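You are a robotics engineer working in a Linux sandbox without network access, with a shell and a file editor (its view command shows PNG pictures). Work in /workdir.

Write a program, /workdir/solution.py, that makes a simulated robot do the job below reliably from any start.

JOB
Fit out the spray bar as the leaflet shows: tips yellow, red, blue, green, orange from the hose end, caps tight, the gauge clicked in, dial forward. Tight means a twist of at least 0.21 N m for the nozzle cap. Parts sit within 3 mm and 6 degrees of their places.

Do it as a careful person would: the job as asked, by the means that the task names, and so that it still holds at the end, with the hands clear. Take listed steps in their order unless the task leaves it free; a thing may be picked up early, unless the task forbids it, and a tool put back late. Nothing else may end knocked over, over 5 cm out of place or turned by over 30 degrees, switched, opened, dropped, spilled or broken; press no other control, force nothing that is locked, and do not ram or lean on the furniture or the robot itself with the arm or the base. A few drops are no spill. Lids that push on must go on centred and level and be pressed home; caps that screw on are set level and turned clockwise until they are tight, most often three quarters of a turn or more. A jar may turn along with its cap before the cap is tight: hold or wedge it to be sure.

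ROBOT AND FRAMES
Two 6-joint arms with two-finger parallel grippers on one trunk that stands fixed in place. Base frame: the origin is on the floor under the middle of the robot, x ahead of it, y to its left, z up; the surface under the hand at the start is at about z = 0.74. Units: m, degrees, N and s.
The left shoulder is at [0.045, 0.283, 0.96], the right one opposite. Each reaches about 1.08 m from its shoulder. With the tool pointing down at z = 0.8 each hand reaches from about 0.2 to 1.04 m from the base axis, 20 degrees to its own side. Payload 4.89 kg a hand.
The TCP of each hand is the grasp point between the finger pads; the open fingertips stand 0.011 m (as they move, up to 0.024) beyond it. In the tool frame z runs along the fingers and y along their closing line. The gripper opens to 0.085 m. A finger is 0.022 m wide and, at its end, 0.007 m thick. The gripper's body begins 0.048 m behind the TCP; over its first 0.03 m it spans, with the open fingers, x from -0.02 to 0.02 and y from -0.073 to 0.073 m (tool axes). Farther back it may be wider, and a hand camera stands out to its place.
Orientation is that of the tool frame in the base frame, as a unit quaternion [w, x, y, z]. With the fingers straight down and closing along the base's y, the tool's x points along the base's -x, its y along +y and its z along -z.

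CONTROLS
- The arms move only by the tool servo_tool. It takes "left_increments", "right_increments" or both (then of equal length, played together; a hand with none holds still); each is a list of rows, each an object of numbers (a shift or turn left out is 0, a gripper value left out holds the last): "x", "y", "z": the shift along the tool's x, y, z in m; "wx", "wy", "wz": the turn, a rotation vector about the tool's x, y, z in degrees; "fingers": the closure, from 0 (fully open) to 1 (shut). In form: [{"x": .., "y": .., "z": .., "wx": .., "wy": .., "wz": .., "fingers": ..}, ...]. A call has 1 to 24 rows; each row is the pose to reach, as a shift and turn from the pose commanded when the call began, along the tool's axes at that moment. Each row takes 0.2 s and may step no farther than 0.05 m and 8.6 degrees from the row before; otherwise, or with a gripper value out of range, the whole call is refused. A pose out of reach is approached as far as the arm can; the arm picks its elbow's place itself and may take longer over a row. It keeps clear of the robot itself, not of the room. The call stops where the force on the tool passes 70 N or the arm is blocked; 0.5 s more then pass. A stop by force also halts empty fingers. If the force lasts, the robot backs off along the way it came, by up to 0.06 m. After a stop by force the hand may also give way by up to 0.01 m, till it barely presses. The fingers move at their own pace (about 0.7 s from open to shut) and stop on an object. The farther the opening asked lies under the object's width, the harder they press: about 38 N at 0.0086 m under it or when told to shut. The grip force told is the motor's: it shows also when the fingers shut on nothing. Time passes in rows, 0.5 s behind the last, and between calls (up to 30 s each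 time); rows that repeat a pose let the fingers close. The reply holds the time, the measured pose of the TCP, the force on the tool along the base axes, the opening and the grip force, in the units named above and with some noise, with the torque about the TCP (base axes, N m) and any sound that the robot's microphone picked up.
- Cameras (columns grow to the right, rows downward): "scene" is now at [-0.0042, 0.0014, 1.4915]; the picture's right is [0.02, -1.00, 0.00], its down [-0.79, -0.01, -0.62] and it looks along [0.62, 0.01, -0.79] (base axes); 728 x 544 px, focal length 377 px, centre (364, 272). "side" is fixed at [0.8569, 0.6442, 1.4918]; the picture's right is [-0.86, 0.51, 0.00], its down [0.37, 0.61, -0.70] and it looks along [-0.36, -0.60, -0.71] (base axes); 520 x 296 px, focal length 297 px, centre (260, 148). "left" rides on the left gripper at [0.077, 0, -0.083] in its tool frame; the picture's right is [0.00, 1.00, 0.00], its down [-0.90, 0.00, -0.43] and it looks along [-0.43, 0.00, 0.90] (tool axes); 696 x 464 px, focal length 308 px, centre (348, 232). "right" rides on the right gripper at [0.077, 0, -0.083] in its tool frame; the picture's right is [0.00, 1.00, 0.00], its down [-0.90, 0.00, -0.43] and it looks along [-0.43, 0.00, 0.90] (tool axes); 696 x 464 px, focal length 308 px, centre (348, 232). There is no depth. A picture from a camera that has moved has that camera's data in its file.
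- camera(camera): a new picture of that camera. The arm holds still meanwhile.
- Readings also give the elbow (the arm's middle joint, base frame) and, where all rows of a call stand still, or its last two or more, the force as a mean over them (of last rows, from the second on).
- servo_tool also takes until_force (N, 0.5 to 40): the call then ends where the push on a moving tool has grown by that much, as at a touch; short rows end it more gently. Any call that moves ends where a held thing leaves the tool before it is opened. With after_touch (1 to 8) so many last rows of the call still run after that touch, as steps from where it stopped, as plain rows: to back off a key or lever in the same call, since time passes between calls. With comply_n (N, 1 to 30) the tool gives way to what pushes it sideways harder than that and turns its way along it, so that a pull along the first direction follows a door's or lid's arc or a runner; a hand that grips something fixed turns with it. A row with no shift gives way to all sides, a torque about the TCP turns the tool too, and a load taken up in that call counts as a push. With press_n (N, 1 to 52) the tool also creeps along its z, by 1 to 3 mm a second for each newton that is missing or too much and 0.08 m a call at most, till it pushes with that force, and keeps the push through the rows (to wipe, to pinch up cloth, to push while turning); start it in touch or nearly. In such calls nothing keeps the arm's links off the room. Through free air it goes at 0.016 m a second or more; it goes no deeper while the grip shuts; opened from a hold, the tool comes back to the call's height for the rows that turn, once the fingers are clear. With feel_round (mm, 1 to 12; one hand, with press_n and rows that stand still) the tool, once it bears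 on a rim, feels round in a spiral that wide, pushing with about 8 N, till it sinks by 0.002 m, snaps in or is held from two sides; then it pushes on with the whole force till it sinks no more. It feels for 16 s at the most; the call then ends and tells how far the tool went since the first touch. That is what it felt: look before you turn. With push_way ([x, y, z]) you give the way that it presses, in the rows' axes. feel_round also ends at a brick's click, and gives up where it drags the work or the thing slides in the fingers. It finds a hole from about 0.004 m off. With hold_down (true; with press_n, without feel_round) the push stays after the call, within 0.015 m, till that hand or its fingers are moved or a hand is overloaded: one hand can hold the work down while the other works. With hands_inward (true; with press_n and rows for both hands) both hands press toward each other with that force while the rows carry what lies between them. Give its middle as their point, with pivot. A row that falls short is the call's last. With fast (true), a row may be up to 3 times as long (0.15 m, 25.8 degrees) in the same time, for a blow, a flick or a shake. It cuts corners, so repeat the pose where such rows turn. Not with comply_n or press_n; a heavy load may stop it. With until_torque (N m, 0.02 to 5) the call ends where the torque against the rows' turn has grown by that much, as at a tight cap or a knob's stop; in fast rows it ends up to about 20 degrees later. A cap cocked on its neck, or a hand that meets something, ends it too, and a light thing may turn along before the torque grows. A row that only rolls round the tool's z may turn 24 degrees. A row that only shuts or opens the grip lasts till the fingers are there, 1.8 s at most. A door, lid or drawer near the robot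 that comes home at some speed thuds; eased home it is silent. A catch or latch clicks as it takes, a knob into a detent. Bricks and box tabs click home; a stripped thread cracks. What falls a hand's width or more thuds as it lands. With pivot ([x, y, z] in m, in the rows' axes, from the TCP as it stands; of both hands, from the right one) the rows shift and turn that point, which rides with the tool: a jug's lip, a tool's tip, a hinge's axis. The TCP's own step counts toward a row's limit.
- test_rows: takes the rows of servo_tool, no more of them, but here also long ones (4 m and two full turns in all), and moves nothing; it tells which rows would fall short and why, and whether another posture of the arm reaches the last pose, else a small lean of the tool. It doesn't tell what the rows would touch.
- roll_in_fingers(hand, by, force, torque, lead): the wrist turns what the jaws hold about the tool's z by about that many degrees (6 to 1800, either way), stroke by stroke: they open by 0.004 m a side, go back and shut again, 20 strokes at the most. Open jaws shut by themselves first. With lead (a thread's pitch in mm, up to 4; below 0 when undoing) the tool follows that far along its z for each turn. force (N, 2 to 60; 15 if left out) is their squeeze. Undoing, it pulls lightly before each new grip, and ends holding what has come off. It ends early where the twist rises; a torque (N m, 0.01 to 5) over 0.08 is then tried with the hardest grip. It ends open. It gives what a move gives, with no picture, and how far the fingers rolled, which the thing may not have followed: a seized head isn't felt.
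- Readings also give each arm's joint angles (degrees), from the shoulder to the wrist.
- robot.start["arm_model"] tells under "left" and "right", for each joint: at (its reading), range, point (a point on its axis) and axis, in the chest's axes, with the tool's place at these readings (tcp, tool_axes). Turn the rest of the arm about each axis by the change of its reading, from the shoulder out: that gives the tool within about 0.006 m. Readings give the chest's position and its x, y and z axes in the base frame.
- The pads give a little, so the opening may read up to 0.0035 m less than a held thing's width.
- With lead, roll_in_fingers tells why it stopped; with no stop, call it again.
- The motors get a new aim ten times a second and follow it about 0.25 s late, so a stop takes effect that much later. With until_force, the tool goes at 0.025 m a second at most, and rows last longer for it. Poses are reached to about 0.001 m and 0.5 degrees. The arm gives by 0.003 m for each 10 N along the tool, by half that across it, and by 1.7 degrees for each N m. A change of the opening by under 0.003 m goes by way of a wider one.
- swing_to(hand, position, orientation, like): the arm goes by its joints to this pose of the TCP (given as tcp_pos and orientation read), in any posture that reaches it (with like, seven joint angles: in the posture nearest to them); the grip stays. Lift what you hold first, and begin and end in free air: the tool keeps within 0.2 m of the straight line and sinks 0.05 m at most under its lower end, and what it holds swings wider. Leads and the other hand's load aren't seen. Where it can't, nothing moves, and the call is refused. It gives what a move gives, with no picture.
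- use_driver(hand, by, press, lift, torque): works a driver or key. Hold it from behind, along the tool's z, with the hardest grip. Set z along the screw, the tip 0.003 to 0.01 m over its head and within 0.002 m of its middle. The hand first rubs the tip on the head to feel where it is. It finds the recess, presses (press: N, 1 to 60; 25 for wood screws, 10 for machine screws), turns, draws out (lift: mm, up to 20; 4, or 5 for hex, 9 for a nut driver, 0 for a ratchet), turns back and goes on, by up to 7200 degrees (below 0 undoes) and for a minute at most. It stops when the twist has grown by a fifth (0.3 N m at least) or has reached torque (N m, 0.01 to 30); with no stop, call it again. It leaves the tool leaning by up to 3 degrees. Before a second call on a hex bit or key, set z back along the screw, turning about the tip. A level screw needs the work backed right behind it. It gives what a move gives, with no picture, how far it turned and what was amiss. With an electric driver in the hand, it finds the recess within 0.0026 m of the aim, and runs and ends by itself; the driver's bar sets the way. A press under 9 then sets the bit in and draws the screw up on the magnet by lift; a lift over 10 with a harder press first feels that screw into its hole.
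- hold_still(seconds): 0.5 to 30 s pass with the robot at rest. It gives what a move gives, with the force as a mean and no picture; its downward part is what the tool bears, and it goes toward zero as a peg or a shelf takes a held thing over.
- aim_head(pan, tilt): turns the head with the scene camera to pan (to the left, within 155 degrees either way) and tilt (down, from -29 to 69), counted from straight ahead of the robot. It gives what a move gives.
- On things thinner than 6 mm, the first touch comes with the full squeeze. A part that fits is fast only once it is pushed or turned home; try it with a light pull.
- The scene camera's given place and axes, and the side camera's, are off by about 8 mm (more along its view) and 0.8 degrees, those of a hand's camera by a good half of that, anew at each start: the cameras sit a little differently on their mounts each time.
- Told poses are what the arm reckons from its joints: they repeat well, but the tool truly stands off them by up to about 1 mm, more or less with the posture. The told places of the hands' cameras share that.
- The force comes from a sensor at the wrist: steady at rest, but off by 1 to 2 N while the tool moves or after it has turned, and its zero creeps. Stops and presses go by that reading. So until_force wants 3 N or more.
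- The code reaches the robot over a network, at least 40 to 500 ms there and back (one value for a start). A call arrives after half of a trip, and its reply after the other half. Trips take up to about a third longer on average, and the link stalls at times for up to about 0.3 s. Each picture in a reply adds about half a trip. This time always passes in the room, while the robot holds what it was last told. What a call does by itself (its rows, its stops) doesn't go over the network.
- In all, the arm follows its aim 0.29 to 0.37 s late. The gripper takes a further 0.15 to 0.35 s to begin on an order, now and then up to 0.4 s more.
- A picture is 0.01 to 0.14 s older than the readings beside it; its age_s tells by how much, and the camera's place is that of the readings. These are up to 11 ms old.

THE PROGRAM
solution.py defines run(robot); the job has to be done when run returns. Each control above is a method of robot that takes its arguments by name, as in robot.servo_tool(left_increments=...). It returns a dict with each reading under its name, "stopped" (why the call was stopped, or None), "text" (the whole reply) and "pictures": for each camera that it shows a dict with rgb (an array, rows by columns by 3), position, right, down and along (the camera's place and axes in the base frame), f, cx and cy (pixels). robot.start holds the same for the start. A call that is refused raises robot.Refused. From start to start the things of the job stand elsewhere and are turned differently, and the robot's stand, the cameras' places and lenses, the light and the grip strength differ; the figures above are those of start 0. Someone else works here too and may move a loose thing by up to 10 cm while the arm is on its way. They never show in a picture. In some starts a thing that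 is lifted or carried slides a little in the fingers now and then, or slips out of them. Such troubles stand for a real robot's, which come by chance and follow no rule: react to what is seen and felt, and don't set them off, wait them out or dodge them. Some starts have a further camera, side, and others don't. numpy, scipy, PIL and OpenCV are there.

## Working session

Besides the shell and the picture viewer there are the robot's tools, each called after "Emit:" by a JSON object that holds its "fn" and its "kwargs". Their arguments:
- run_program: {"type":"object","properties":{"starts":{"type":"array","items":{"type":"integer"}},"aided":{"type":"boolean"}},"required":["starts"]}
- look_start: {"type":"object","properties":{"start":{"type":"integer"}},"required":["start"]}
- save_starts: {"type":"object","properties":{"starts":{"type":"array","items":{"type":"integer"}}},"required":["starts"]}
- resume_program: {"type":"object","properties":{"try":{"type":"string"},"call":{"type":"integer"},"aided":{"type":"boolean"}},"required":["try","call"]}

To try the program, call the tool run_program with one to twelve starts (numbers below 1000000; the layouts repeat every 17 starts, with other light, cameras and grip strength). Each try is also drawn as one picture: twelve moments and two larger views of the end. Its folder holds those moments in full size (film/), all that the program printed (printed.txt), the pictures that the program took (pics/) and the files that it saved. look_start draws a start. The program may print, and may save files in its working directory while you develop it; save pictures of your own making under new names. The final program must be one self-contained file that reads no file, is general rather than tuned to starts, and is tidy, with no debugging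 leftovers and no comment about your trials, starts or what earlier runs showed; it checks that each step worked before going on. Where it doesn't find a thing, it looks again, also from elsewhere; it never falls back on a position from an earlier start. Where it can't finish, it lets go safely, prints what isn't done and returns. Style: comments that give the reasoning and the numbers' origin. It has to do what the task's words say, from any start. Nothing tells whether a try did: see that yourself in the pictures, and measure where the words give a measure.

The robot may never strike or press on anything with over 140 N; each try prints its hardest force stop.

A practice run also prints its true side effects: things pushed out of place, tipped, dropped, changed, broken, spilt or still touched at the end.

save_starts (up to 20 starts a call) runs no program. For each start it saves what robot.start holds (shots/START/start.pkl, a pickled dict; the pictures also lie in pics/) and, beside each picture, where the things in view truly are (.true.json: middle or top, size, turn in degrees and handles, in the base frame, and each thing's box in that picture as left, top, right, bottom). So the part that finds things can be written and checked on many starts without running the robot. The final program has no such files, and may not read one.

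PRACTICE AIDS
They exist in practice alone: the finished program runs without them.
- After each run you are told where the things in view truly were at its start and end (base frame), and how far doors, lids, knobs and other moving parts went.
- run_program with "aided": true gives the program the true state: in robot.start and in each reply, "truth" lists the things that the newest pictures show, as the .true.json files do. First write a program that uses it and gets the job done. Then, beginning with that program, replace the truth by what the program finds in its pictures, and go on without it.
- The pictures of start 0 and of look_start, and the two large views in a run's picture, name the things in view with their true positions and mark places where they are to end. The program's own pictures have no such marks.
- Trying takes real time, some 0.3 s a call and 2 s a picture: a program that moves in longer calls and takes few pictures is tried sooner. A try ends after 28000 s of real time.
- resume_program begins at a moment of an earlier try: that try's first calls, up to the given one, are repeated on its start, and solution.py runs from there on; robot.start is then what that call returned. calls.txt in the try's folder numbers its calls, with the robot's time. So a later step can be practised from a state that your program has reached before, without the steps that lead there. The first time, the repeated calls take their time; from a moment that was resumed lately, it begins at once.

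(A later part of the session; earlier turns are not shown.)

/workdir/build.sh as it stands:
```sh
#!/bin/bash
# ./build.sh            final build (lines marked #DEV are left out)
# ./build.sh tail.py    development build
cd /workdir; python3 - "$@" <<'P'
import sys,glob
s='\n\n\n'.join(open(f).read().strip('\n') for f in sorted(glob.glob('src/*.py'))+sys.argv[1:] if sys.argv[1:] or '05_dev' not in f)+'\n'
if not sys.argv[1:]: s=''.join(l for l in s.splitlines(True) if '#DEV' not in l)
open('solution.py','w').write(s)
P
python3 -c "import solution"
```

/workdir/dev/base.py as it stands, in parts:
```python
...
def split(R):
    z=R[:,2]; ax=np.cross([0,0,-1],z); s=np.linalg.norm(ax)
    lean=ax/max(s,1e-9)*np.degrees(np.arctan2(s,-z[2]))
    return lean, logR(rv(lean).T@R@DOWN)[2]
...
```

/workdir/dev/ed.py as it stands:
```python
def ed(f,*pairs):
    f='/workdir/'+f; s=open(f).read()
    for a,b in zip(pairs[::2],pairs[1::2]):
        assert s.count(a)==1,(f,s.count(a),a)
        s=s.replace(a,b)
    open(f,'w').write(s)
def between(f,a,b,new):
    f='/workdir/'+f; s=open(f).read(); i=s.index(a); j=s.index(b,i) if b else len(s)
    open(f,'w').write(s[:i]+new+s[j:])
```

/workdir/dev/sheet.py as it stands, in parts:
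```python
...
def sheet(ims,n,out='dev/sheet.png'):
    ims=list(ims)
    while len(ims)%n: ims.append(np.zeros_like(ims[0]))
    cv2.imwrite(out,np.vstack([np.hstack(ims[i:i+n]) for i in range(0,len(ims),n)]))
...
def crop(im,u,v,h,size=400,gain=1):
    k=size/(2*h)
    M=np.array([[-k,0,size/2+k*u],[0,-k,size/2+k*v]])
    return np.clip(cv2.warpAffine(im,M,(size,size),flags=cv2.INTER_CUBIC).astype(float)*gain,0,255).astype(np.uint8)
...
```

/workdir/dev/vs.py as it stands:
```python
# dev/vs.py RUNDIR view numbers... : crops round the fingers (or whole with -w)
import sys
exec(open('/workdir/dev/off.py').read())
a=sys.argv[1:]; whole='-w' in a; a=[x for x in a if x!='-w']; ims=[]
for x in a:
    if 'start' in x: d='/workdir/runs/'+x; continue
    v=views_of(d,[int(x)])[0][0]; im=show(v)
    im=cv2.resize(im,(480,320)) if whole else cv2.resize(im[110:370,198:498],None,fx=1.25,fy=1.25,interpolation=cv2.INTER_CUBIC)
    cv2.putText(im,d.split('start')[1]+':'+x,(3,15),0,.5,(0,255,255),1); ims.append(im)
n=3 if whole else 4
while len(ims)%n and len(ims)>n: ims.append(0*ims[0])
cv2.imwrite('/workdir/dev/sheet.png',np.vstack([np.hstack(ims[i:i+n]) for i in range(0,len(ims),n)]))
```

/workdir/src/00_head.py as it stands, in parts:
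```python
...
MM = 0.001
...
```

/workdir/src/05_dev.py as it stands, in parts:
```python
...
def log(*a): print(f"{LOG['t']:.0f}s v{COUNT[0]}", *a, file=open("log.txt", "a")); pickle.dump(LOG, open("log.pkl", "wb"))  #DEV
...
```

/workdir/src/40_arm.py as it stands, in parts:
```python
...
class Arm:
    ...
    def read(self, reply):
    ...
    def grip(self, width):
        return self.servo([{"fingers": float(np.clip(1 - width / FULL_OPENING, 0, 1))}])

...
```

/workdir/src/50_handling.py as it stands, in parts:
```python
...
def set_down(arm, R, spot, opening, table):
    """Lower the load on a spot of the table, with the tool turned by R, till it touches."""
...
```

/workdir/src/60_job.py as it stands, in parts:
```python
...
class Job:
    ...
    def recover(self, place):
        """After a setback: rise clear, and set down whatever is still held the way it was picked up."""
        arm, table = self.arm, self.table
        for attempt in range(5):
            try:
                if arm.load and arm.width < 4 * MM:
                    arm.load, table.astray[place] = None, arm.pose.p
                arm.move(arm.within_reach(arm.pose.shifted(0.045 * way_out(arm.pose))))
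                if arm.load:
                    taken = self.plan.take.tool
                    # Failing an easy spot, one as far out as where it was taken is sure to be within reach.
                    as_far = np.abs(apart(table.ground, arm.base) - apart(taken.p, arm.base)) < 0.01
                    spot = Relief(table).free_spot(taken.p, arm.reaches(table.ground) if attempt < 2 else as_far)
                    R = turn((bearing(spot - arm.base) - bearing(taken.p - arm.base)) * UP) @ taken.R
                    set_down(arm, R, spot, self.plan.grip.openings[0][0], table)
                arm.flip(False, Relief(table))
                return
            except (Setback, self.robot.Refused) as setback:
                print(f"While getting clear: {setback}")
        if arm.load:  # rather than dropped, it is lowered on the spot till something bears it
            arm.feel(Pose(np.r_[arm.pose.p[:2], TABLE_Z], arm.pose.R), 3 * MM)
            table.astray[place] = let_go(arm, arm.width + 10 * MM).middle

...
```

```bash
cd /workdir && ls shots | wc -l; ls shots | tr '\n' ' '; ls dev; ./build.sh dev/none.py
```

```text
17
0 1 10 11 12 13 14 15 16 2 3 4 5 6 7 8 9 ba.py
barf.py
base.py
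cal0.pkl
captest.py
chain.py
circ.py
cock.py
det.py
droptest.py
ed.py
fitview.py
fliptest.py
held.py
homes.py
lay.py
lg.sh
none.py
o1.txt
o2.txt
off.py
plan.py
relv.py
replay.py
sb.sh
sheet.png
sheet.py
stat.py
stuck.py
t.py
t1.py
t2.py
t3.py
t_cap.py
t_flip.py
t_phys.py
t_survey.py
t_tol.py
vs.py
```

Emit:
{"fn": "run_program", "kwargs": {"starts": [110,111,112,113,114,115,116,117]}}

```text
start 110: the program ran to its end; ended at 1573 s after 710 calls; force stops 0; side effects: none; picture: runs/031_start110/film.png
truly, at the start (base frame, m): nozzle strainer middle [0.568, 0.213, 0.754], turned -174.0 degrees; yellow nozzle tip middle [0.768, -0.169, 0.751], turned 94.0 degrees; nozzle strainer middle [0.675, 0.176, 0.754], turned -90.0 degrees; red nozzle tip middle [0.797, 0.248, 0.751], turned 15.0 degrees; nozzle strainer middle [0.561, 0.045, 0.754], turned 39.0 degrees; blue nozzle tip middle [0.506, -0.081, 0.748], turned 69.0 degrees; nozzle strainer middle [0.819, 0.116, 0.754], turned 7.0 degrees; green nozzle tip middle [0.688, -0.025, 0.756], turned -40.0 degrees; nozzle strainer middle [0.59, 0.331, 0.754], turned 150.0 degrees; orange nozzle tip middle [0.55, -0.241, 0.751], turned 120.0 degrees; nozzle cap middle [0.746, 0.345, 0.749], turned -43.0 degrees; nozzle cap middle [0.722, 0.264, 0.749], turned 85.0 degrees; nozzle cap middle [0.849, 0.365, 0.749], turned 48.0 degrees; nozzle cap middle [0.712, -0.255, 0.749], turned -40.0 degrees; nozzle cap middle [0.798, -0.071, 0.749], turned -102.0 degrees; pressure gauge middle [0.812, -0.315, 0.776], turned -11.0 degrees
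truly, at the end (base frame, m): red nozzle tip middle [0.715, 0.12, 0.831], turned 5.0 degrees; blue nozzle tip middle [0.715, 0.055, 0.831], turned 57.0 degrees; nozzle strainer middle [0.715, 0.185, 0.81], turned 142.0 degrees; orange nozzle tip middle [0.715, -0.075, 0.831], turned 135.0 degrees; nozzle cap middle [0.715, 0.12, 0.822], turned -79.0 degrees; nozzle cap middle [0.715, 0.055, 0.822], turned -15.0 degrees; nozzle cap middle [0.715, 0.185, 0.822], turned 22.0 degrees; nozzle cap middle [0.715, -0.075, 0.822], turned -38.0 degrees; nozzle cap middle [0.715, -0.01, 0.822], turned -140.0 degrees; pressure gauge middle [0.715, -0.15, 0.828], turned -90.0 degrees
The spray bar is fitted out.

start 111: the program ran to its end; ended at 1660 s after 750 calls; force stops 0; side effects: none; picture: runs/031_start111/film.png
truly, at the start (base frame, m): nozzle strainer middle [0.639, 0.34, 0.754], turned 168.0 degrees; yellow nozzle tip middle [0.541, 0.086, 0.751], turned 7.0 degrees; nozzle strainer middle [0.667, 0.087, 0.754], turned 36.0 degrees; red nozzle tip middle [0.535, -0.094, 0.751], turned -32.0 degrees; nozzle strainer middle [0.844, 0.144, 0.754], turned -23.0 degrees; blue nozzle tip middle [0.655, -0.319, 0.751], turned 175.0 degrees; nozzle strainer middle [0.81, 0.094, 0.754], turned 20.0 degrees; green nozzle tip middle [0.662, -0.185, 0.751], turned -24.0 degrees; nozzle strainer middle [0.553, -0.006, 0.754], turned -60.0 degrees; orange nozzle tip middle [0.641, -0.111, 0.751], turned -140.0 degrees; nozzle cap middle [0.462, 0.105, 0.749], turned -86.0 degrees; nozzle cap middle [0.731, 0.338, 0.749], turned -70.0 degrees; nozzle cap middle [0.805, 0.331, 0.749], turned -33.0 degrees; nozzle cap middle [0.847, -0.296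, 0.749], turned -30.0 degrees; nozzle cap middle [0.812, 0.007, 0.749], turned -26.0 degrees; pressure gauge middle [0.828, -0.135, 0.776], turned -114.0 degrees
truly, at the end (base frame, m): yellow nozzle tip middle [0.715, 0.185, 0.831], turned 23.0 degrees; nozzle strainer middle [0.715, -0.01, 0.81], turned 38.0 degrees; red nozzle tip middle [0.715, 0.12, 0.831], turned 0.0 degrees; blue nozzle tip middle [0.716, 0.055, 0.831], turned -153.0 degrees; green nozzle tip middle [0.714, -0.01, 0.831], turned -18.0 degrees; nozzle strainer middle [0.714, -0.075, 0.81], turned -61.0 degrees; orange nozzle tip middle [0.715, -0.075, 0.831], turned -131.0 degrees; nozzle cap middle [0.715, 0.055, 0.822], turned -95.0 degrees; nozzle cap middle [0.715, 0.185, 0.822], turned -99.0 degrees; nozzle cap middle [0.715, 0.12, 0.822], turned -57.0 degrees; nozzle cap middle [0.715, -0.075, 0.822], turned -24.0 degrees; nozzle cap middle [0.715, -0.01, 0.822], turned -54.0 degrees; pressure gauge middle [0.715, -0.15, 0.828], turned -90.0 degrees
Setback with the strainer in neck 3: the strainer is no longer where it was seen
Setback with the strainer in neck 3: the strainer is no longer where it was seen
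The spray bar is fitted out.

start 112: the program ran to its end; ended at 1649 s after 719 calls; force stops 0; side effects: none; picture: runs/031_start112/film.png
truly, at the start (base frame, m): nozzle strainer middle [0.605, -0.177, 0.754], turned -60.0 degrees; yellow nozzle tip middle [0.721, -0.136, 0.751], turned 134.0 degrees; nozzle strainer middle [0.764, -0.13, 0.754], turned -60.0 degrees; red nozzle tip middle [0.613, -0.329, 0.751], turned -111.0 degrees; nozzle strainer middle [0.477, -0.366, 0.754], turned 9.0 degrees; blue nozzle tip middle [0.498, -0.432, 0.751], turned -101.0 degrees; nozzle strainer middle [0.602, -0.087, 0.747], turned -31.0 degrees; green nozzle tip middle [0.475, -0.175, 0.751], turned -133.0 degrees; nozzle strainer middle [0.74, -0.061, 0.754], turned 140.0 degrees; orange nozzle tip middle [0.736, -0.477, 0.751], turned -50.0 degrees; nozzle cap middle [0.619, 0.088, 0.749], turned -107.0 degrees; nozzle cap middle [0.492, -0.152, 0.749], turned -23.0 degrees; nozzle cap middle [0.46, -0.049, 0.749], turned 101.0 degrees; nozzle cap middle [0.819, -0.615, 0.749], turned 22.0 degrees; nozzle cap middle [0.573, -0.601, 0.749], turned -126.0 degrees; pressure gauge middle [0.793, -0.397, 0.776], turned -26.0 degrees
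truly, at the end (base frame, m): yellow nozzle tip middle [0.665, -0.115, 0.831], turned 139.0 degrees; nozzle strainer middle [0.665, -0.244, 0.81], turned -74.0 degrees; red nozzle tip middle [0.665, -0.179, 0.831], turned -96.0 degrees; nozzle strainer middle [0.666, -0.375, 0.81], turned 5.0 degrees; blue nozzle tip middle [0.665, -0.244, 0.831], turned -83.0 degrees; green nozzle tip middle [0.665, -0.31, 0.831], turned 176.0 degrees; nozzle strainer middle [0.664, -0.115, 0.81], turned 138.0 degrees; orange nozzle tip middle [0.665, -0.375, 0.831], turned -44.0 degrees; nozzle cap middle [0.665, -0.115, 0.822], turned -134.0 degrees; nozzle cap middle [0.665, -0.245, 0.822], turned -63.0 degrees; nozzle cap middle [0.665, -0.18, 0.822], turned 60.0 degrees; nozzle cap middle [0.665, -0.375, 0.822], turned 25.0 degrees; nozzle cap middle [0.665, -0.31, 0.822], turned -101.0 degrees; pressure gauge middle [0.665, -0.45, 0.828], turned -90.0 degrees; tip holder middle [0.565, -0.405, 0.75], turned -90.0 degrees; gauge holder middle [0.68, -0.64, 0.754], turned -90.0 degrees
The spray bar is fitted out.

start 113: the program ran to its end; ended at 1829 s after 768 calls; force stops 0; side effects: none; picture: runs/031_start113/film.png
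truly, at the start (base frame, m): nozzle strainer middle [0.803, 0.176, 0.754], turned -116.0 degrees; yellow nozzle tip middle [0.599, 0.164, 0.751], turned -34.0 degrees; nozzle strainer middle [0.588, 0.504, 0.754], turned -176.0 degrees; red nozzle tip middle [0.467, -0.04, 0.751], turned 54.0 degrees; nozzle strainer middle [0.615, 0.304, 0.754], turned 92.0 degrees; blue nozzle tip middle [0.737, 0.243, 0.751], turned 48.0 degrees; nozzle strainer middle [0.747, 0.01, 0.754], turned 27.0 degrees; green nozzle tip middle [0.517, 0.318, 0.751], turned 133.0 degrees; nozzle strainer middle [0.685, 0.36, 0.754], turned -32.0 degrees; orange nozzle tip middle [0.588, -0.033, 0.763], turned 93.0 degrees; nozzle cap middle [0.695, 0.467, 0.749], turned -64.0 degrees; nozzle cap middle [0.816, 0.528, 0.749], turned -12.0 degrees; nozzle cap middle [0.793, 0.277, 0.749], turned 175.0 degrees; nozzle cap middle [0.638, -0.17, 0.749], turned 99.0 degrees; nozzle cap middle [0.542, -0.172, 0.749], turned -31.0 degrees; pressure gauge middle [0.547, -0.236, 0.776], turned 14.0 degrees
truly, at the end (base frame, m): nozzle strainer middle [0.665, 0.09, 0.81], turned -120.0 degrees; yellow nozzle tip middle [0.664, 0.285, 0.831], turned -6.0 degrees; nozzle strainer middle [0.664, 0.285, 0.81], turned 164.0 degrees; red nozzle tip middle [0.664, 0.22, 0.831], turned 75.0 degrees; nozzle strainer middle [0.665, 0.155, 0.81], turned 74.0 degrees; blue nozzle tip middle [0.665, 0.155, 0.831], turned 39.0 degrees; nozzle strainer middle [0.665, 0.025, 0.81], turned 23.0 degrees; green nozzle tip middle [0.664, 0.09, 0.831], turned 110.0 degrees; nozzle strainer middle [0.665, 0.219, 0.81], turned -75.0 degrees; orange nozzle tip middle [0.665, 0.024, 0.831], turned 97.0 degrees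; nozzle cap middle [0.665, 0.22, 0.822], turned -131.0 degrees; nozzle cap middle [0.665, 0.285, 0.822], turned -82.0 degrees; nozzle cap middle [0.665, 0.155, 0.822], turned 129.0 degrees; nozzle cap middle [0.665, 0.09, 0.822], turned 132.0 degrees; nozzle cap middle [0.665, 0.025, 0.822], turned -93.0 degrees; pressure gauge middle [0.665, -0.05, 0.828], turned -89.0 degrees
Setback with the strainer in neck 5: the strainer is no longer where it was seen
Setback with the strainer in neck 5: the strainer is no longer where it was seen
The spray bar is fitted out.

start 114: the program ran to its end; ended at 1807 s after 790 calls; force stops 0; side effects: none; picture: runs/031_start114/film.png
truly, at the start (base frame, m): nozzle strainer middle [0.712, 0.204, 0.754], turned -61.0 degrees; yellow nozzle tip middle [0.734, -0.184, 0.751], turned -107.0 degrees; nozzle strainer middle [0.68, 0.272, 0.754], turned 176.0 degrees; red nozzle tip middle [0.718, 0.003, 0.751], turned -49.0 degrees; nozzle strainer middle [0.626, -0.201, 0.754], turned -112.0 degrees; blue nozzle tip middle [0.723, -0.288, 0.751], turned 75.0 degrees; nozzle strainer middle [0.562, 0.046, 0.754], turned -79.0 degrees; green nozzle tip middle [0.776, -0.132, 0.751], turned 152.0 degrees; nozzle strainer middle [0.7, 0.163, 0.754], turned -94.0 degrees; orange nozzle tip middle [0.539, -0.326, 0.751], turned -40.0 degrees; nozzle cap middle [0.785, 0.231, 0.749], turned 133.0 degrees; nozzle cap middle [0.796, 0.029, 0.749], turned -169.0 degrees; nozzle cap middle [0.756, -0.087, 0.749], turned 9.0 degrees; nozzle cap middle [0.755, -0.216, 0.749], turned -53.0 degrees; nozzle cap middle [0.417, -0.157, 0.749], turned 81.0 degrees; pressure gauge middle [0.555, -0.407, 0.776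], turned 57.0 degrees
truly, at the end (base frame, m): nozzle strainer middle [0.665, 0.02, 0.81], turned -119.0 degrees; yellow nozzle tip middle [0.664, 0.086, 0.831], turned -30.0 degrees; nozzle strainer middle [0.664, 0.085, 0.81], turned 143.0 degrees; red nozzle tip middle [0.665, 0.02, 0.831], turned -53.0 degrees; nozzle strainer middle [0.665, -0.175, 0.81], turned -106.0 degrees; blue nozzle tip middle [0.665, -0.045, 0.831], turned 91.0 degrees; nozzle strainer middle [0.664, -0.11, 0.81], turned -82.0 degrees; green nozzle tip middle [0.665, -0.11, 0.831], turned 174.0 degrees; nozzle strainer middle [0.666, -0.044, 0.81], turned -92.0 degrees; orange nozzle tip middle [0.664, -0.175, 0.831], turned -75.0 degrees; nozzle cap middle [0.665, 0.085, 0.822], turned 98.0 degrees; nozzle cap middle [0.665, 0.02, 0.822], turned -172.0 degrees; nozzle cap middle [0.665, -0.045, 0.822], turned -34.0 degrees; nozzle cap middle [0.665, -0.175, 0.822], turned -62.0 degrees; nozzle cap middle [0.665, -0.11, 0.822], turned 63.0 degrees; pressure gauge middle [0.665, -0.25, 0.828], turned -90.0 degrees
Setback with the strainer in neck 1: the strainer is no longer where it was seen
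Setback with the strainer in neck 1: the strainer is no longer where it was seen
Setback with the strainer in neck 3: the strainer has slid in the fingers
Setback with the cap on neck 2: the cap has slid in the fingers
The spray bar is fitted out.

start 115: the program ran to its end; ended at 1943 s after 855 calls; force stops 0; side effects: none; picture: runs/031_start115/film.png
truly, at the start (base frame, m): nozzle strainer middle [0.422, 0.283, 0.754], turned -175.0 degrees; yellow nozzle tip middle [0.437, -0.069, 0.751], turned -177.0 degrees; nozzle strainer middle [0.479, 0.404, 0.754], turned -90.0 degrees; red nozzle tip middle [0.573, 0.12, 0.751], turned -72.0 degrees; nozzle strainer middle [0.581, 0.529, 0.754], turned 98.0 degrees; blue nozzle tip middle [0.681, 0.047, 0.748], turned 103.0 degrees; nozzle strainer middle [0.462, 0.106, 0.754], turned 36.0 degrees; green nozzle tip middle [0.426, 0.318, 0.751], turned 10.0 degrees; nozzle strainer middle [0.753, 0.04, 0.754], turned -54.0 degrees; orange nozzle tip middle [0.511, -0.24, 0.751], turned -164.0 degrees; nozzle cap middle [0.545, 0.399, 0.749], turned 152.0 degrees; nozzle cap middle [0.715, 0.145, 0.749], turned -135.0 degrees; nozzle cap middle [0.656, 0.366, 0.749], turned 40.0 degrees; nozzle cap middle [0.619, -0.129, 0.749], turned -129.0 degrees; nozzle cap middle [0.453, -0.197, 0.749], turned -17.0 degrees; pressure gauge middle [0.744, -0.055, 0.776], turned -93.0 degrees
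truly, at the end (base frame, m): nozzle strainer middle [0.615, 0.09, 0.81], turned -117.0 degrees; yellow nozzle tip middle [0.615, 0.285, 0.831], turned -124.0 degrees; nozzle strainer middle [0.615, 0.22, 0.81], turned -116.0 degrees; red nozzle tip middle [0.615, 0.22, 0.831], turned -78.0 degrees; nozzle strainer middle [0.615, 0.285, 0.81], turned 73.0 degrees; blue nozzle tip middle [0.615, 0.155, 0.831], turned 23.0 degrees; nozzle strainer middle [0.615, 0.155, 0.81], turned 40.0 degrees; green nozzle tip middle [0.615, 0.09, 0.831], turned -11.0 degrees; nozzle strainer middle [0.615, 0.025, 0.81], turned -63.0 degrees; orange nozzle tip middle [0.615, 0.025, 0.831], turned -142.0 degrees; nozzle cap middle [0.615, 0.285, 0.822], turned 126.0 degrees; nozzle cap middle [0.615, 0.155, 0.822], turned -129.0 degrees; nozzle cap middle [0.615, 0.22, 0.822], turned -38.0 degrees; nozzle cap middle [0.615, 0.09, 0.822], turned 173.0 degrees; nozzle cap middle [0.615, 0.025, 0.822], turned -16.0 degrees; pressure gauge middle [0.615, -0.05, 0.828], turned -90.0 degrees
Setback with the strainer in neck 1: the strainer is no longer where it was seen
Setback with the strainer in neck 1: the strainer is no longer where it was seen
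Setback with the strainer in neck 3: the strainer has slid in the fingers
Setback with the strainer in neck 3: the strainer is no longer where it was seen
Setback with the strainer in neck 3: the strainer has slipped out of the fingers
The spray bar is fitted out.

start 116: the program ran to its end; ended at 1662 s after 722 calls; force stops 0; side effects: none; picture: runs/031_start116/film.png
truly, at the start (base frame, m): nozzle strainer middle [0.521, 0.233, 0.754], turned 0.0 degrees; yellow nozzle tip middle [0.502, 0.024, 0.751], turned 88.0 degrees; nozzle strainer middle [0.706, -0.157, 0.754], turned 40.0 degrees; red nozzle tip middle [0.516, -0.187, 0.751], turned -115.0 degrees; nozzle strainer middle [0.709, 0.218, 0.754], turned -116.0 degrees; blue nozzle tip middle [0.559, -0.331, 0.751], turned 110.0 degrees; nozzle strainer middle [0.679, 0.32, 0.754], turned 32.0 degrees; green nozzle tip middle [0.557, -0.294, 0.751], turned -114.0 degrees; nozzle strainer middle [0.798, 0.259, 0.754], turned 41.0 degrees; orange nozzle tip middle [0.741, -0.058, 0.751], turned -44.0 degrees; nozzle cap middle [0.753, 0.084, 0.749], turned 0.0 degrees; nozzle cap middle [0.801, 0.14, 0.749], turned -161.0 degrees; nozzle cap middle [0.57, 0.348, 0.749], turned -58.0 degrees; nozzle cap middle [0.486, -0.333, 0.749], turned 76.0 degrees; nozzle cap middle [0.8, -0.023, 0.749], turned 29.0 degrees; pressure gauge middle [0.655, -0.45, 0.776], turned 90.0 degrees
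truly, at the end (base frame, m): nozzle strainer middle [0.664, 0.005, 0.81], turned -5.0 degrees; yellow nozzle tip middle [0.664, 0.135, 0.831], turned 111.0 degrees; nozzle strainer middle [0.665, -0.125, 0.81], turned 87.0 degrees; red nozzle tip middle [0.665, 0.07, 0.831], turned -88.0 degrees; nozzle strainer middle [0.664, -0.06, 0.81], turned -134.0 degrees; blue nozzle tip middle [0.664, 0.005, 0.831], turned -165.0 degrees; nozzle strainer middle [0.665, 0.134, 0.81], turned 24.0 degrees; green nozzle tip middle [0.664, -0.06, 0.831], turned -93.0 degrees; nozzle strainer middle [0.665, 0.07, 0.81], turned -65.0 degrees; orange nozzle tip middle [0.666, -0.125, 0.831], turned -45.0 degrees; nozzle cap middle [0.665, 0.005, 0.822], turned -92.0 degrees; nozzle cap middle [0.665, 0.07, 0.822], turned 175.0 degrees; nozzle cap middle [0.665, 0.135, 0.822], turned -87.0 degrees; nozzle cap middle [0.665, -0.125, 0.822], turned 87.0 degrees; nozzle cap middle [0.665, -0.06, 0.822], turned 13.0 degrees; pressure gauge middle [0.665, -0.2, 0.828], turned -90.0 degrees
Setback with the strainer in neck 2: the fingers did not close on the strainer as planned
Setback with the strainer in neck 2: the strainer is no longer where it was seen
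The spray bar is fitted out.

start 117: the program ran to its end; ended at 1492 s after 685 calls; force stops 0; side effects: none; picture: runs/031_start117/film.png
truly, at the start (base frame, m): nozzle strainer middle [0.751, -0.011, 0.754], turned -142.0 degrees; yellow nozzle tip middle [0.578, -0.263, 0.751], turned 165.0 degrees; nozzle strainer middle [0.79, -0.009, 0.754], turned -100.0 degrees; red nozzle tip middle [0.805, -0.243, 0.751], turned 70.0 degrees; nozzle strainer middle [0.475, 0.121, 0.754], turned -111.0 degrees; blue nozzle tip middle [0.719, -0.055, 0.751], turned -86.0 degrees; nozzle strainer middle [0.532, 0.313, 0.754], turned -29.0 degrees; green nozzle tip middle [0.435, -0.061, 0.751], turned 60.0 degrees; nozzle strainer middle [0.506, -0.094, 0.754], turned 24.0 degrees; orange nozzle tip middle [0.466, 0.052, 0.751], turned -85.0 degrees; nozzle cap middle [0.607, 0.295, 0.749], turned 177.0 degrees; nozzle cap middle [0.583, 0.393, 0.749], turned -157.0 degrees; nozzle cap middle [0.776, 0.209, 0.749], turned -2.0 degrees; nozzle cap middle [0.402, -0.098, 0.749], turned -42.0 degrees; nozzle cap middle [0.678, -0.272, 0.749], turned -172.0 degrees; pressure gauge middle [0.682, -0.395, 0.776], turned 48.0 degrees
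truly, at the end (base frame, m): nozzle strainer middle [0.665, -0.009, 0.81], turned -146.0 degrees; yellow nozzle tip middle [0.665, 0.185, 0.831], turned -156.0 degrees; nozzle strainer middle [0.665, 0.055, 0.81], turned -95.0 degrees; red nozzle tip middle [0.666, 0.12, 0.831], turned 98.0 degrees; nozzle strainer middle [0.666, 0.12, 0.81], turned -106.0 degrees; blue nozzle tip middle [0.664, 0.055, 0.831], turned -99.0 degrees; nozzle strainer middle [0.665, 0.185, 0.81], turned -35.0 degrees; green nozzle tip middle [0.665, -0.009, 0.831], turned 52.0 degrees; nozzle strainer middle [0.665, -0.075, 0.81], turned 31.0 degrees; orange nozzle tip middle [0.665, -0.074, 0.831], turned -103.0 degrees; nozzle cap middle [0.665, 0.12, 0.822], turned 144.0 degrees; nozzle cap middle [0.665, 0.185, 0.822], turned 162.0 degrees; nozzle cap middle [0.665, 0.055, 0.822], turned 27.0 degrees; nozzle cap middle [0.665, -0.01, 0.822], turned -63.0 degrees; nozzle cap middle [0.665, -0.075, 0.822], turned 159.0 degrees; pressure gauge middle [0.665, -0.15, 0.828], turned -90.0 degrees
The spray bar is fitted out.
```

```bash
cd /workdir; grep -B22 -A8 "slipped" runs/031_start115/log.txt | grep -v "==" | sed 's/  */ /g' | cut -c1-140; echo; grep -B4 -A3 "did not close" runs/031_start116/log.txt | sed 's/  */ /g' | cut -c1-130; ls runs/031_start110/film | tail -4; python3 - <<'P'
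from PIL import Image
import glob
im=Image.open('/workdir/runs/031_start110/film.png'); print(im.size)
w,h=im.size; im.crop((0,int(h*.55),w,h)).resize((1000,int(1000*h*.45/w))).save('/workdir/dev/sheet.png')
P
```

```text
277s v62 pregrasp [ 0. -0.2 -0. ] 0.88
283s v62 gripped 16.8 [-0.2 -0.3 0.4] [-0.1 0.1 -0.4]
291s v64 landmark [ 0.3 -0.3 -0.2] 0.83
292s v65 held [-0.8 0.1 0. ] [-0.1 0. 0. ] 0.32 15.6
292s v65 SETBACK the strainer has slid in the fingers
317s v66 . thud [0.3548 0.1827 0.8746] [ 0.1 0.3 -0.3] 0.0852
322s v69 inspect 0.08 [ 59.2 -105.8 8.2] at [461. 105.9 753.5] tilt 0 0.89
322s v69 inspect 0.2 [ 74.9 -41.5 1.4] at [476.7 170.2 746.8] tilt 82 0.65
322s v69 SETBACK the strainer is no longer where it was seen
372s v73 inspect 0.08 [0.3 0.2 0. ] at [477. 170.4 746.8] tilt 82 0.76
372s v73 plan left c14.0 w11 o-4 d5.0 take c1.2 lean2 op28 leave c4.0 lean2 DOWN
400s v74 pregrasp [ 0.1 -0.1 -0. ] 0.84
409s v74 gripped 10.8 [ 0. 0.3 -1.7] [ 0.2 -0.4 0.3]
420s v74 . stopped in row 12 (left hand): the force on the tool changed None [0.3925 0.1903 0.7641] [0. 0. 0.1] 0.0108
443s v78 inspect 0.08 [-1.3 0. 0.1] at [398.8 190.4 748.1] tilt 82 0.81
443s v78 plan right c3.5 w18 o-4 d6.0 take c0.2 lean2 op28 leave c3.0 lean84 FLIP
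457s v79 pregrasp [ 0.1 -0.3 -0. ] 0.81
466s v79 gripped 17.5 [-0.6 -0.1 -0. ] [ 0. -0.5 0.7]
473s v79 . stopped in row 14 (right hand): the held thing left the tool thud [ 0.4278 -0.0319 0.9109] [ 1.3 0.9 -0.8] 0.0
473s v79 SETBACK the strainer has slipped out of the fingers
520s v87 inspect 0.08 [-0.2 0.2 0. ] at [461.6 105.9 753.5] tilt 0 0.91
520s v87 plan left c0.3 w18 o0 d6.0 take c0.0 lean0 op28 leave c0.3 lean0
541s v88 pregrasp [ 0.1 0.1 -0. ] 0.81
547s v88 gripped 17.2 [-0.4 -0.1 -0.2] [-0.8 -0.3 0.1]
554s v90 landmark [ 0.1 -0.1 -0. ] 0.78
556s v91 held [-0. 0.1 0. ] [-0.2 -0.2 -0. ] 0.8 17.2

175s v42 inspect 0.08 [ 0.3 0.1 -0. ] at [797.9 257.7 753.6] tilt 0 0.92
175s v42 plan left c0.3 w18 o0 d6.0 take c0.0 lean0 op28 leave c0.3 lean0
185s v43 pregrasp [-0.2 0. -0. ] 0.84
192s v43 gripped 0.0 [ 0.5 0.2 -0.1] [ 0.5 -0.1 -0.4]
193s v43 SETBACK the fingers did not close on the strainer as planned
195s v43 == the strainer in neck 2
208s v47 inspect 0.08 [92.1 0.8 -0. ] at [890. 258.5 753.6] tilt 0 0.9
208s v47 inspect 0.2 [92.1 0.8 -0. ] at [890. 258.5 753.6] tilt 0 0.9
08_878s.png
09_1155s.png
10_1389s.png
11_1573s.png
(1280, 1000)
```

View /workdir/dev/sheet.png

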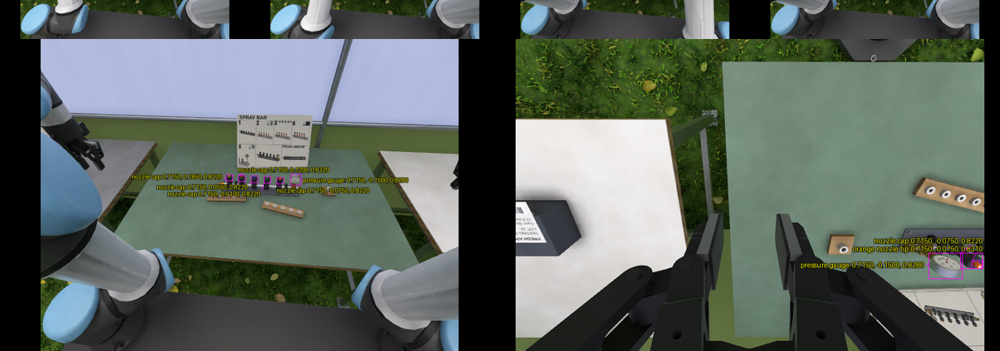

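```bash
cd /workdir && python3 - <<'P'
import glob,re,collections
import numpy as np
rows=[]
for d in sorted(glob.glob('runs/02[1-9]_start*')+glob.glob('runs/03*_start*')):
    try: L=open(d+'/log.txt').read().split('\n')
    except: continue
    cur=None
    for l in L:
        l=' '.join(l.split()); t=l.split('s ')[0]
        if ' plan ' in l: plan=l.split(' plan ')[1]; cur=None
        elif ' gripped ' in l: cur=(float(l.split()[3]),int(t))
        elif 'DROP' in l or 'did not close' in l: cur=None
        elif cur and (' held [' in l or 'slipped' in l):
            p=plan.split(); rows.append((d[5:].replace('_start',':'),'FLIP' in plan,' '.join(p[2:5]),cur[0],int(t)-cur[1],l.split(' ',1)[1])); cur=None
print(len(rows),sum(r[1] for r in rows))
def sh(r):
    m=re.search(r'held \[(.*?)\] \[.*?\] (\S+) ?(\S*)',r[5]); return (float(m[1].split()[0]),float(m[2]),m[3]) if m else None
G=collections.defaultdict(list)
for r in rows:
    if r[1]: G[r[2]].append(sh(r)[0] if sh(r) else 'OUT')
for k in G: print(k,G[k])
for r in rows:
    s=sh(r)
    if not s or abs(s[0])>1.6 or s[1]<.4: print(r[0],r[1],r[2],r[3],r[4],r[5].split()[0],s)
P
python3 dev/vs.py 031_start115 63 65 66
```

```text
837 66
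w18 o-4 d6.0 [-0.2, 0.2, -0.3, 0.4, 0.1, -0.5, -0.4, -0.3, -0.3, 0.1, 0.5, -0.2, 0.3, 0.0, -0.0, 0.5, -0.0, 0.1, -0.2, -0.5, -2.0, -0.7, 0.7, 0.8, 'OUT', -0.0]
w12 o-4 d2.7 [0.5, -0.3, 0.0, 0.5, 0.1, -0.1, 0.2, 0.4, -1.7, 0.2, -0.2, -0.6, -0.0, 0.6, -0.4, -0.1, 0.5, -0.3, -0.1, -0.0, 0.4, -0.1, -0.0, 0.4, -0.1, 0.5, 'OUT', 0.1, -1.6, -0.9]
w50 o-4 d5.0 [-0.6, -0.3]
w31 o-0 d6.5 [0.2, -0.2, -0.0, -0.1, 0.3, -0.2]
w18 o-4 d4.5 [-0.0]
w18 o4 d4.5 [0.6]
024:7 False w18 o0 d6.0 16.8 7 v36 (11.0, 0.31, '15.2')
025:6 False w31 o0 d6.5 32.8 9 v151 (2.6, 0.43, '32.8')
026:31 False w31 o0 d6.5 30.4 9 v182 (-3.7, 0.51, '30.0')
027:39 False w12 o0 d5.5 11.5 4 v83 None
027:39 True w12 o-4 d2.7 11.5 23 v136 (-1.7, 0.74, '11.5')
027:40 False w22 o0 d10.0 22.0 12 v300 (3.0, 0.48, '22.0')
027:46 False w12 o0 d5.5 12.0 4 v198 None
028:27 False w31 o0 d6.5 30.3 9 v222 (2.1, 0.58, '30.3')
029:39 False w22 o0 d10.0 22.0 9 v294 (1.7, 0.26, '22.0')
029:40 False w31 o0 d6.5 32.8 10 v232 (3.6, 0.46, '32.8')
029:41 False w31 o0 d6.5 32.8 6 v159 None
029:42 False w31 o0 d6.5 32.8 6 v206 None
030:106 True w18 o-4 d6.0 17.3 30 v66 (-2.0, 0.73, '17.3')
030:106 False w12 o0 d5.5 11.9 8 v116 (-1.9, 0.59, '11.9')
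030:108 True w12 o-4 d2.7 12.0 5 v142 None
031:114 False w18 o0 d6.0 17.5 10 v65 (-0.7, 0.28, '15.1')
031:114 False w31 o0 d6.5 32.7 9 v165 (3.8, 0.4, '32.7')
031:115 False w18 o0 d6.0 16.8 9 v65 (-0.8, 0.32, '15.6')
031:115 True w18 o-4 d6.0 17.5 7 v79 None
031:115 False w31 o0 d6.5 33.1 8 v183 (1.9, 0.48, '32.8')
```

View /workdir/dev/sheet.png

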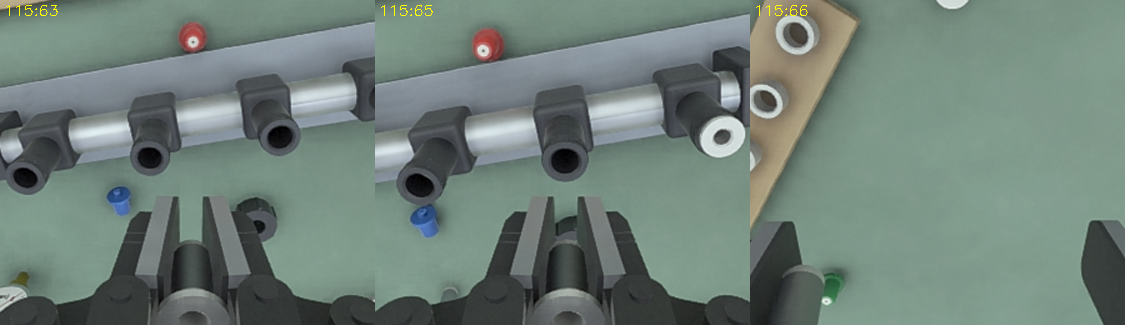

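```bash
cd /workdir && python3 - <<'P'
exec(open('/workdir/dev/ed.py').read())
ed('src/60_job.py','''                    set_down(arm, R, spot, self.plan.grip.openings[0][0], table)
''','''                    # The fingers open wide, as a part that has slid may hang on the ledges behind the pads.
                    set_down(arm, R, spot, arm.pinch + 35 * MM, table)
''')
P
./build.sh dev/none.py; rm -rf runs/00[1-5]_*/film runs/01*_start*/pics
```

```text
(no output)
```

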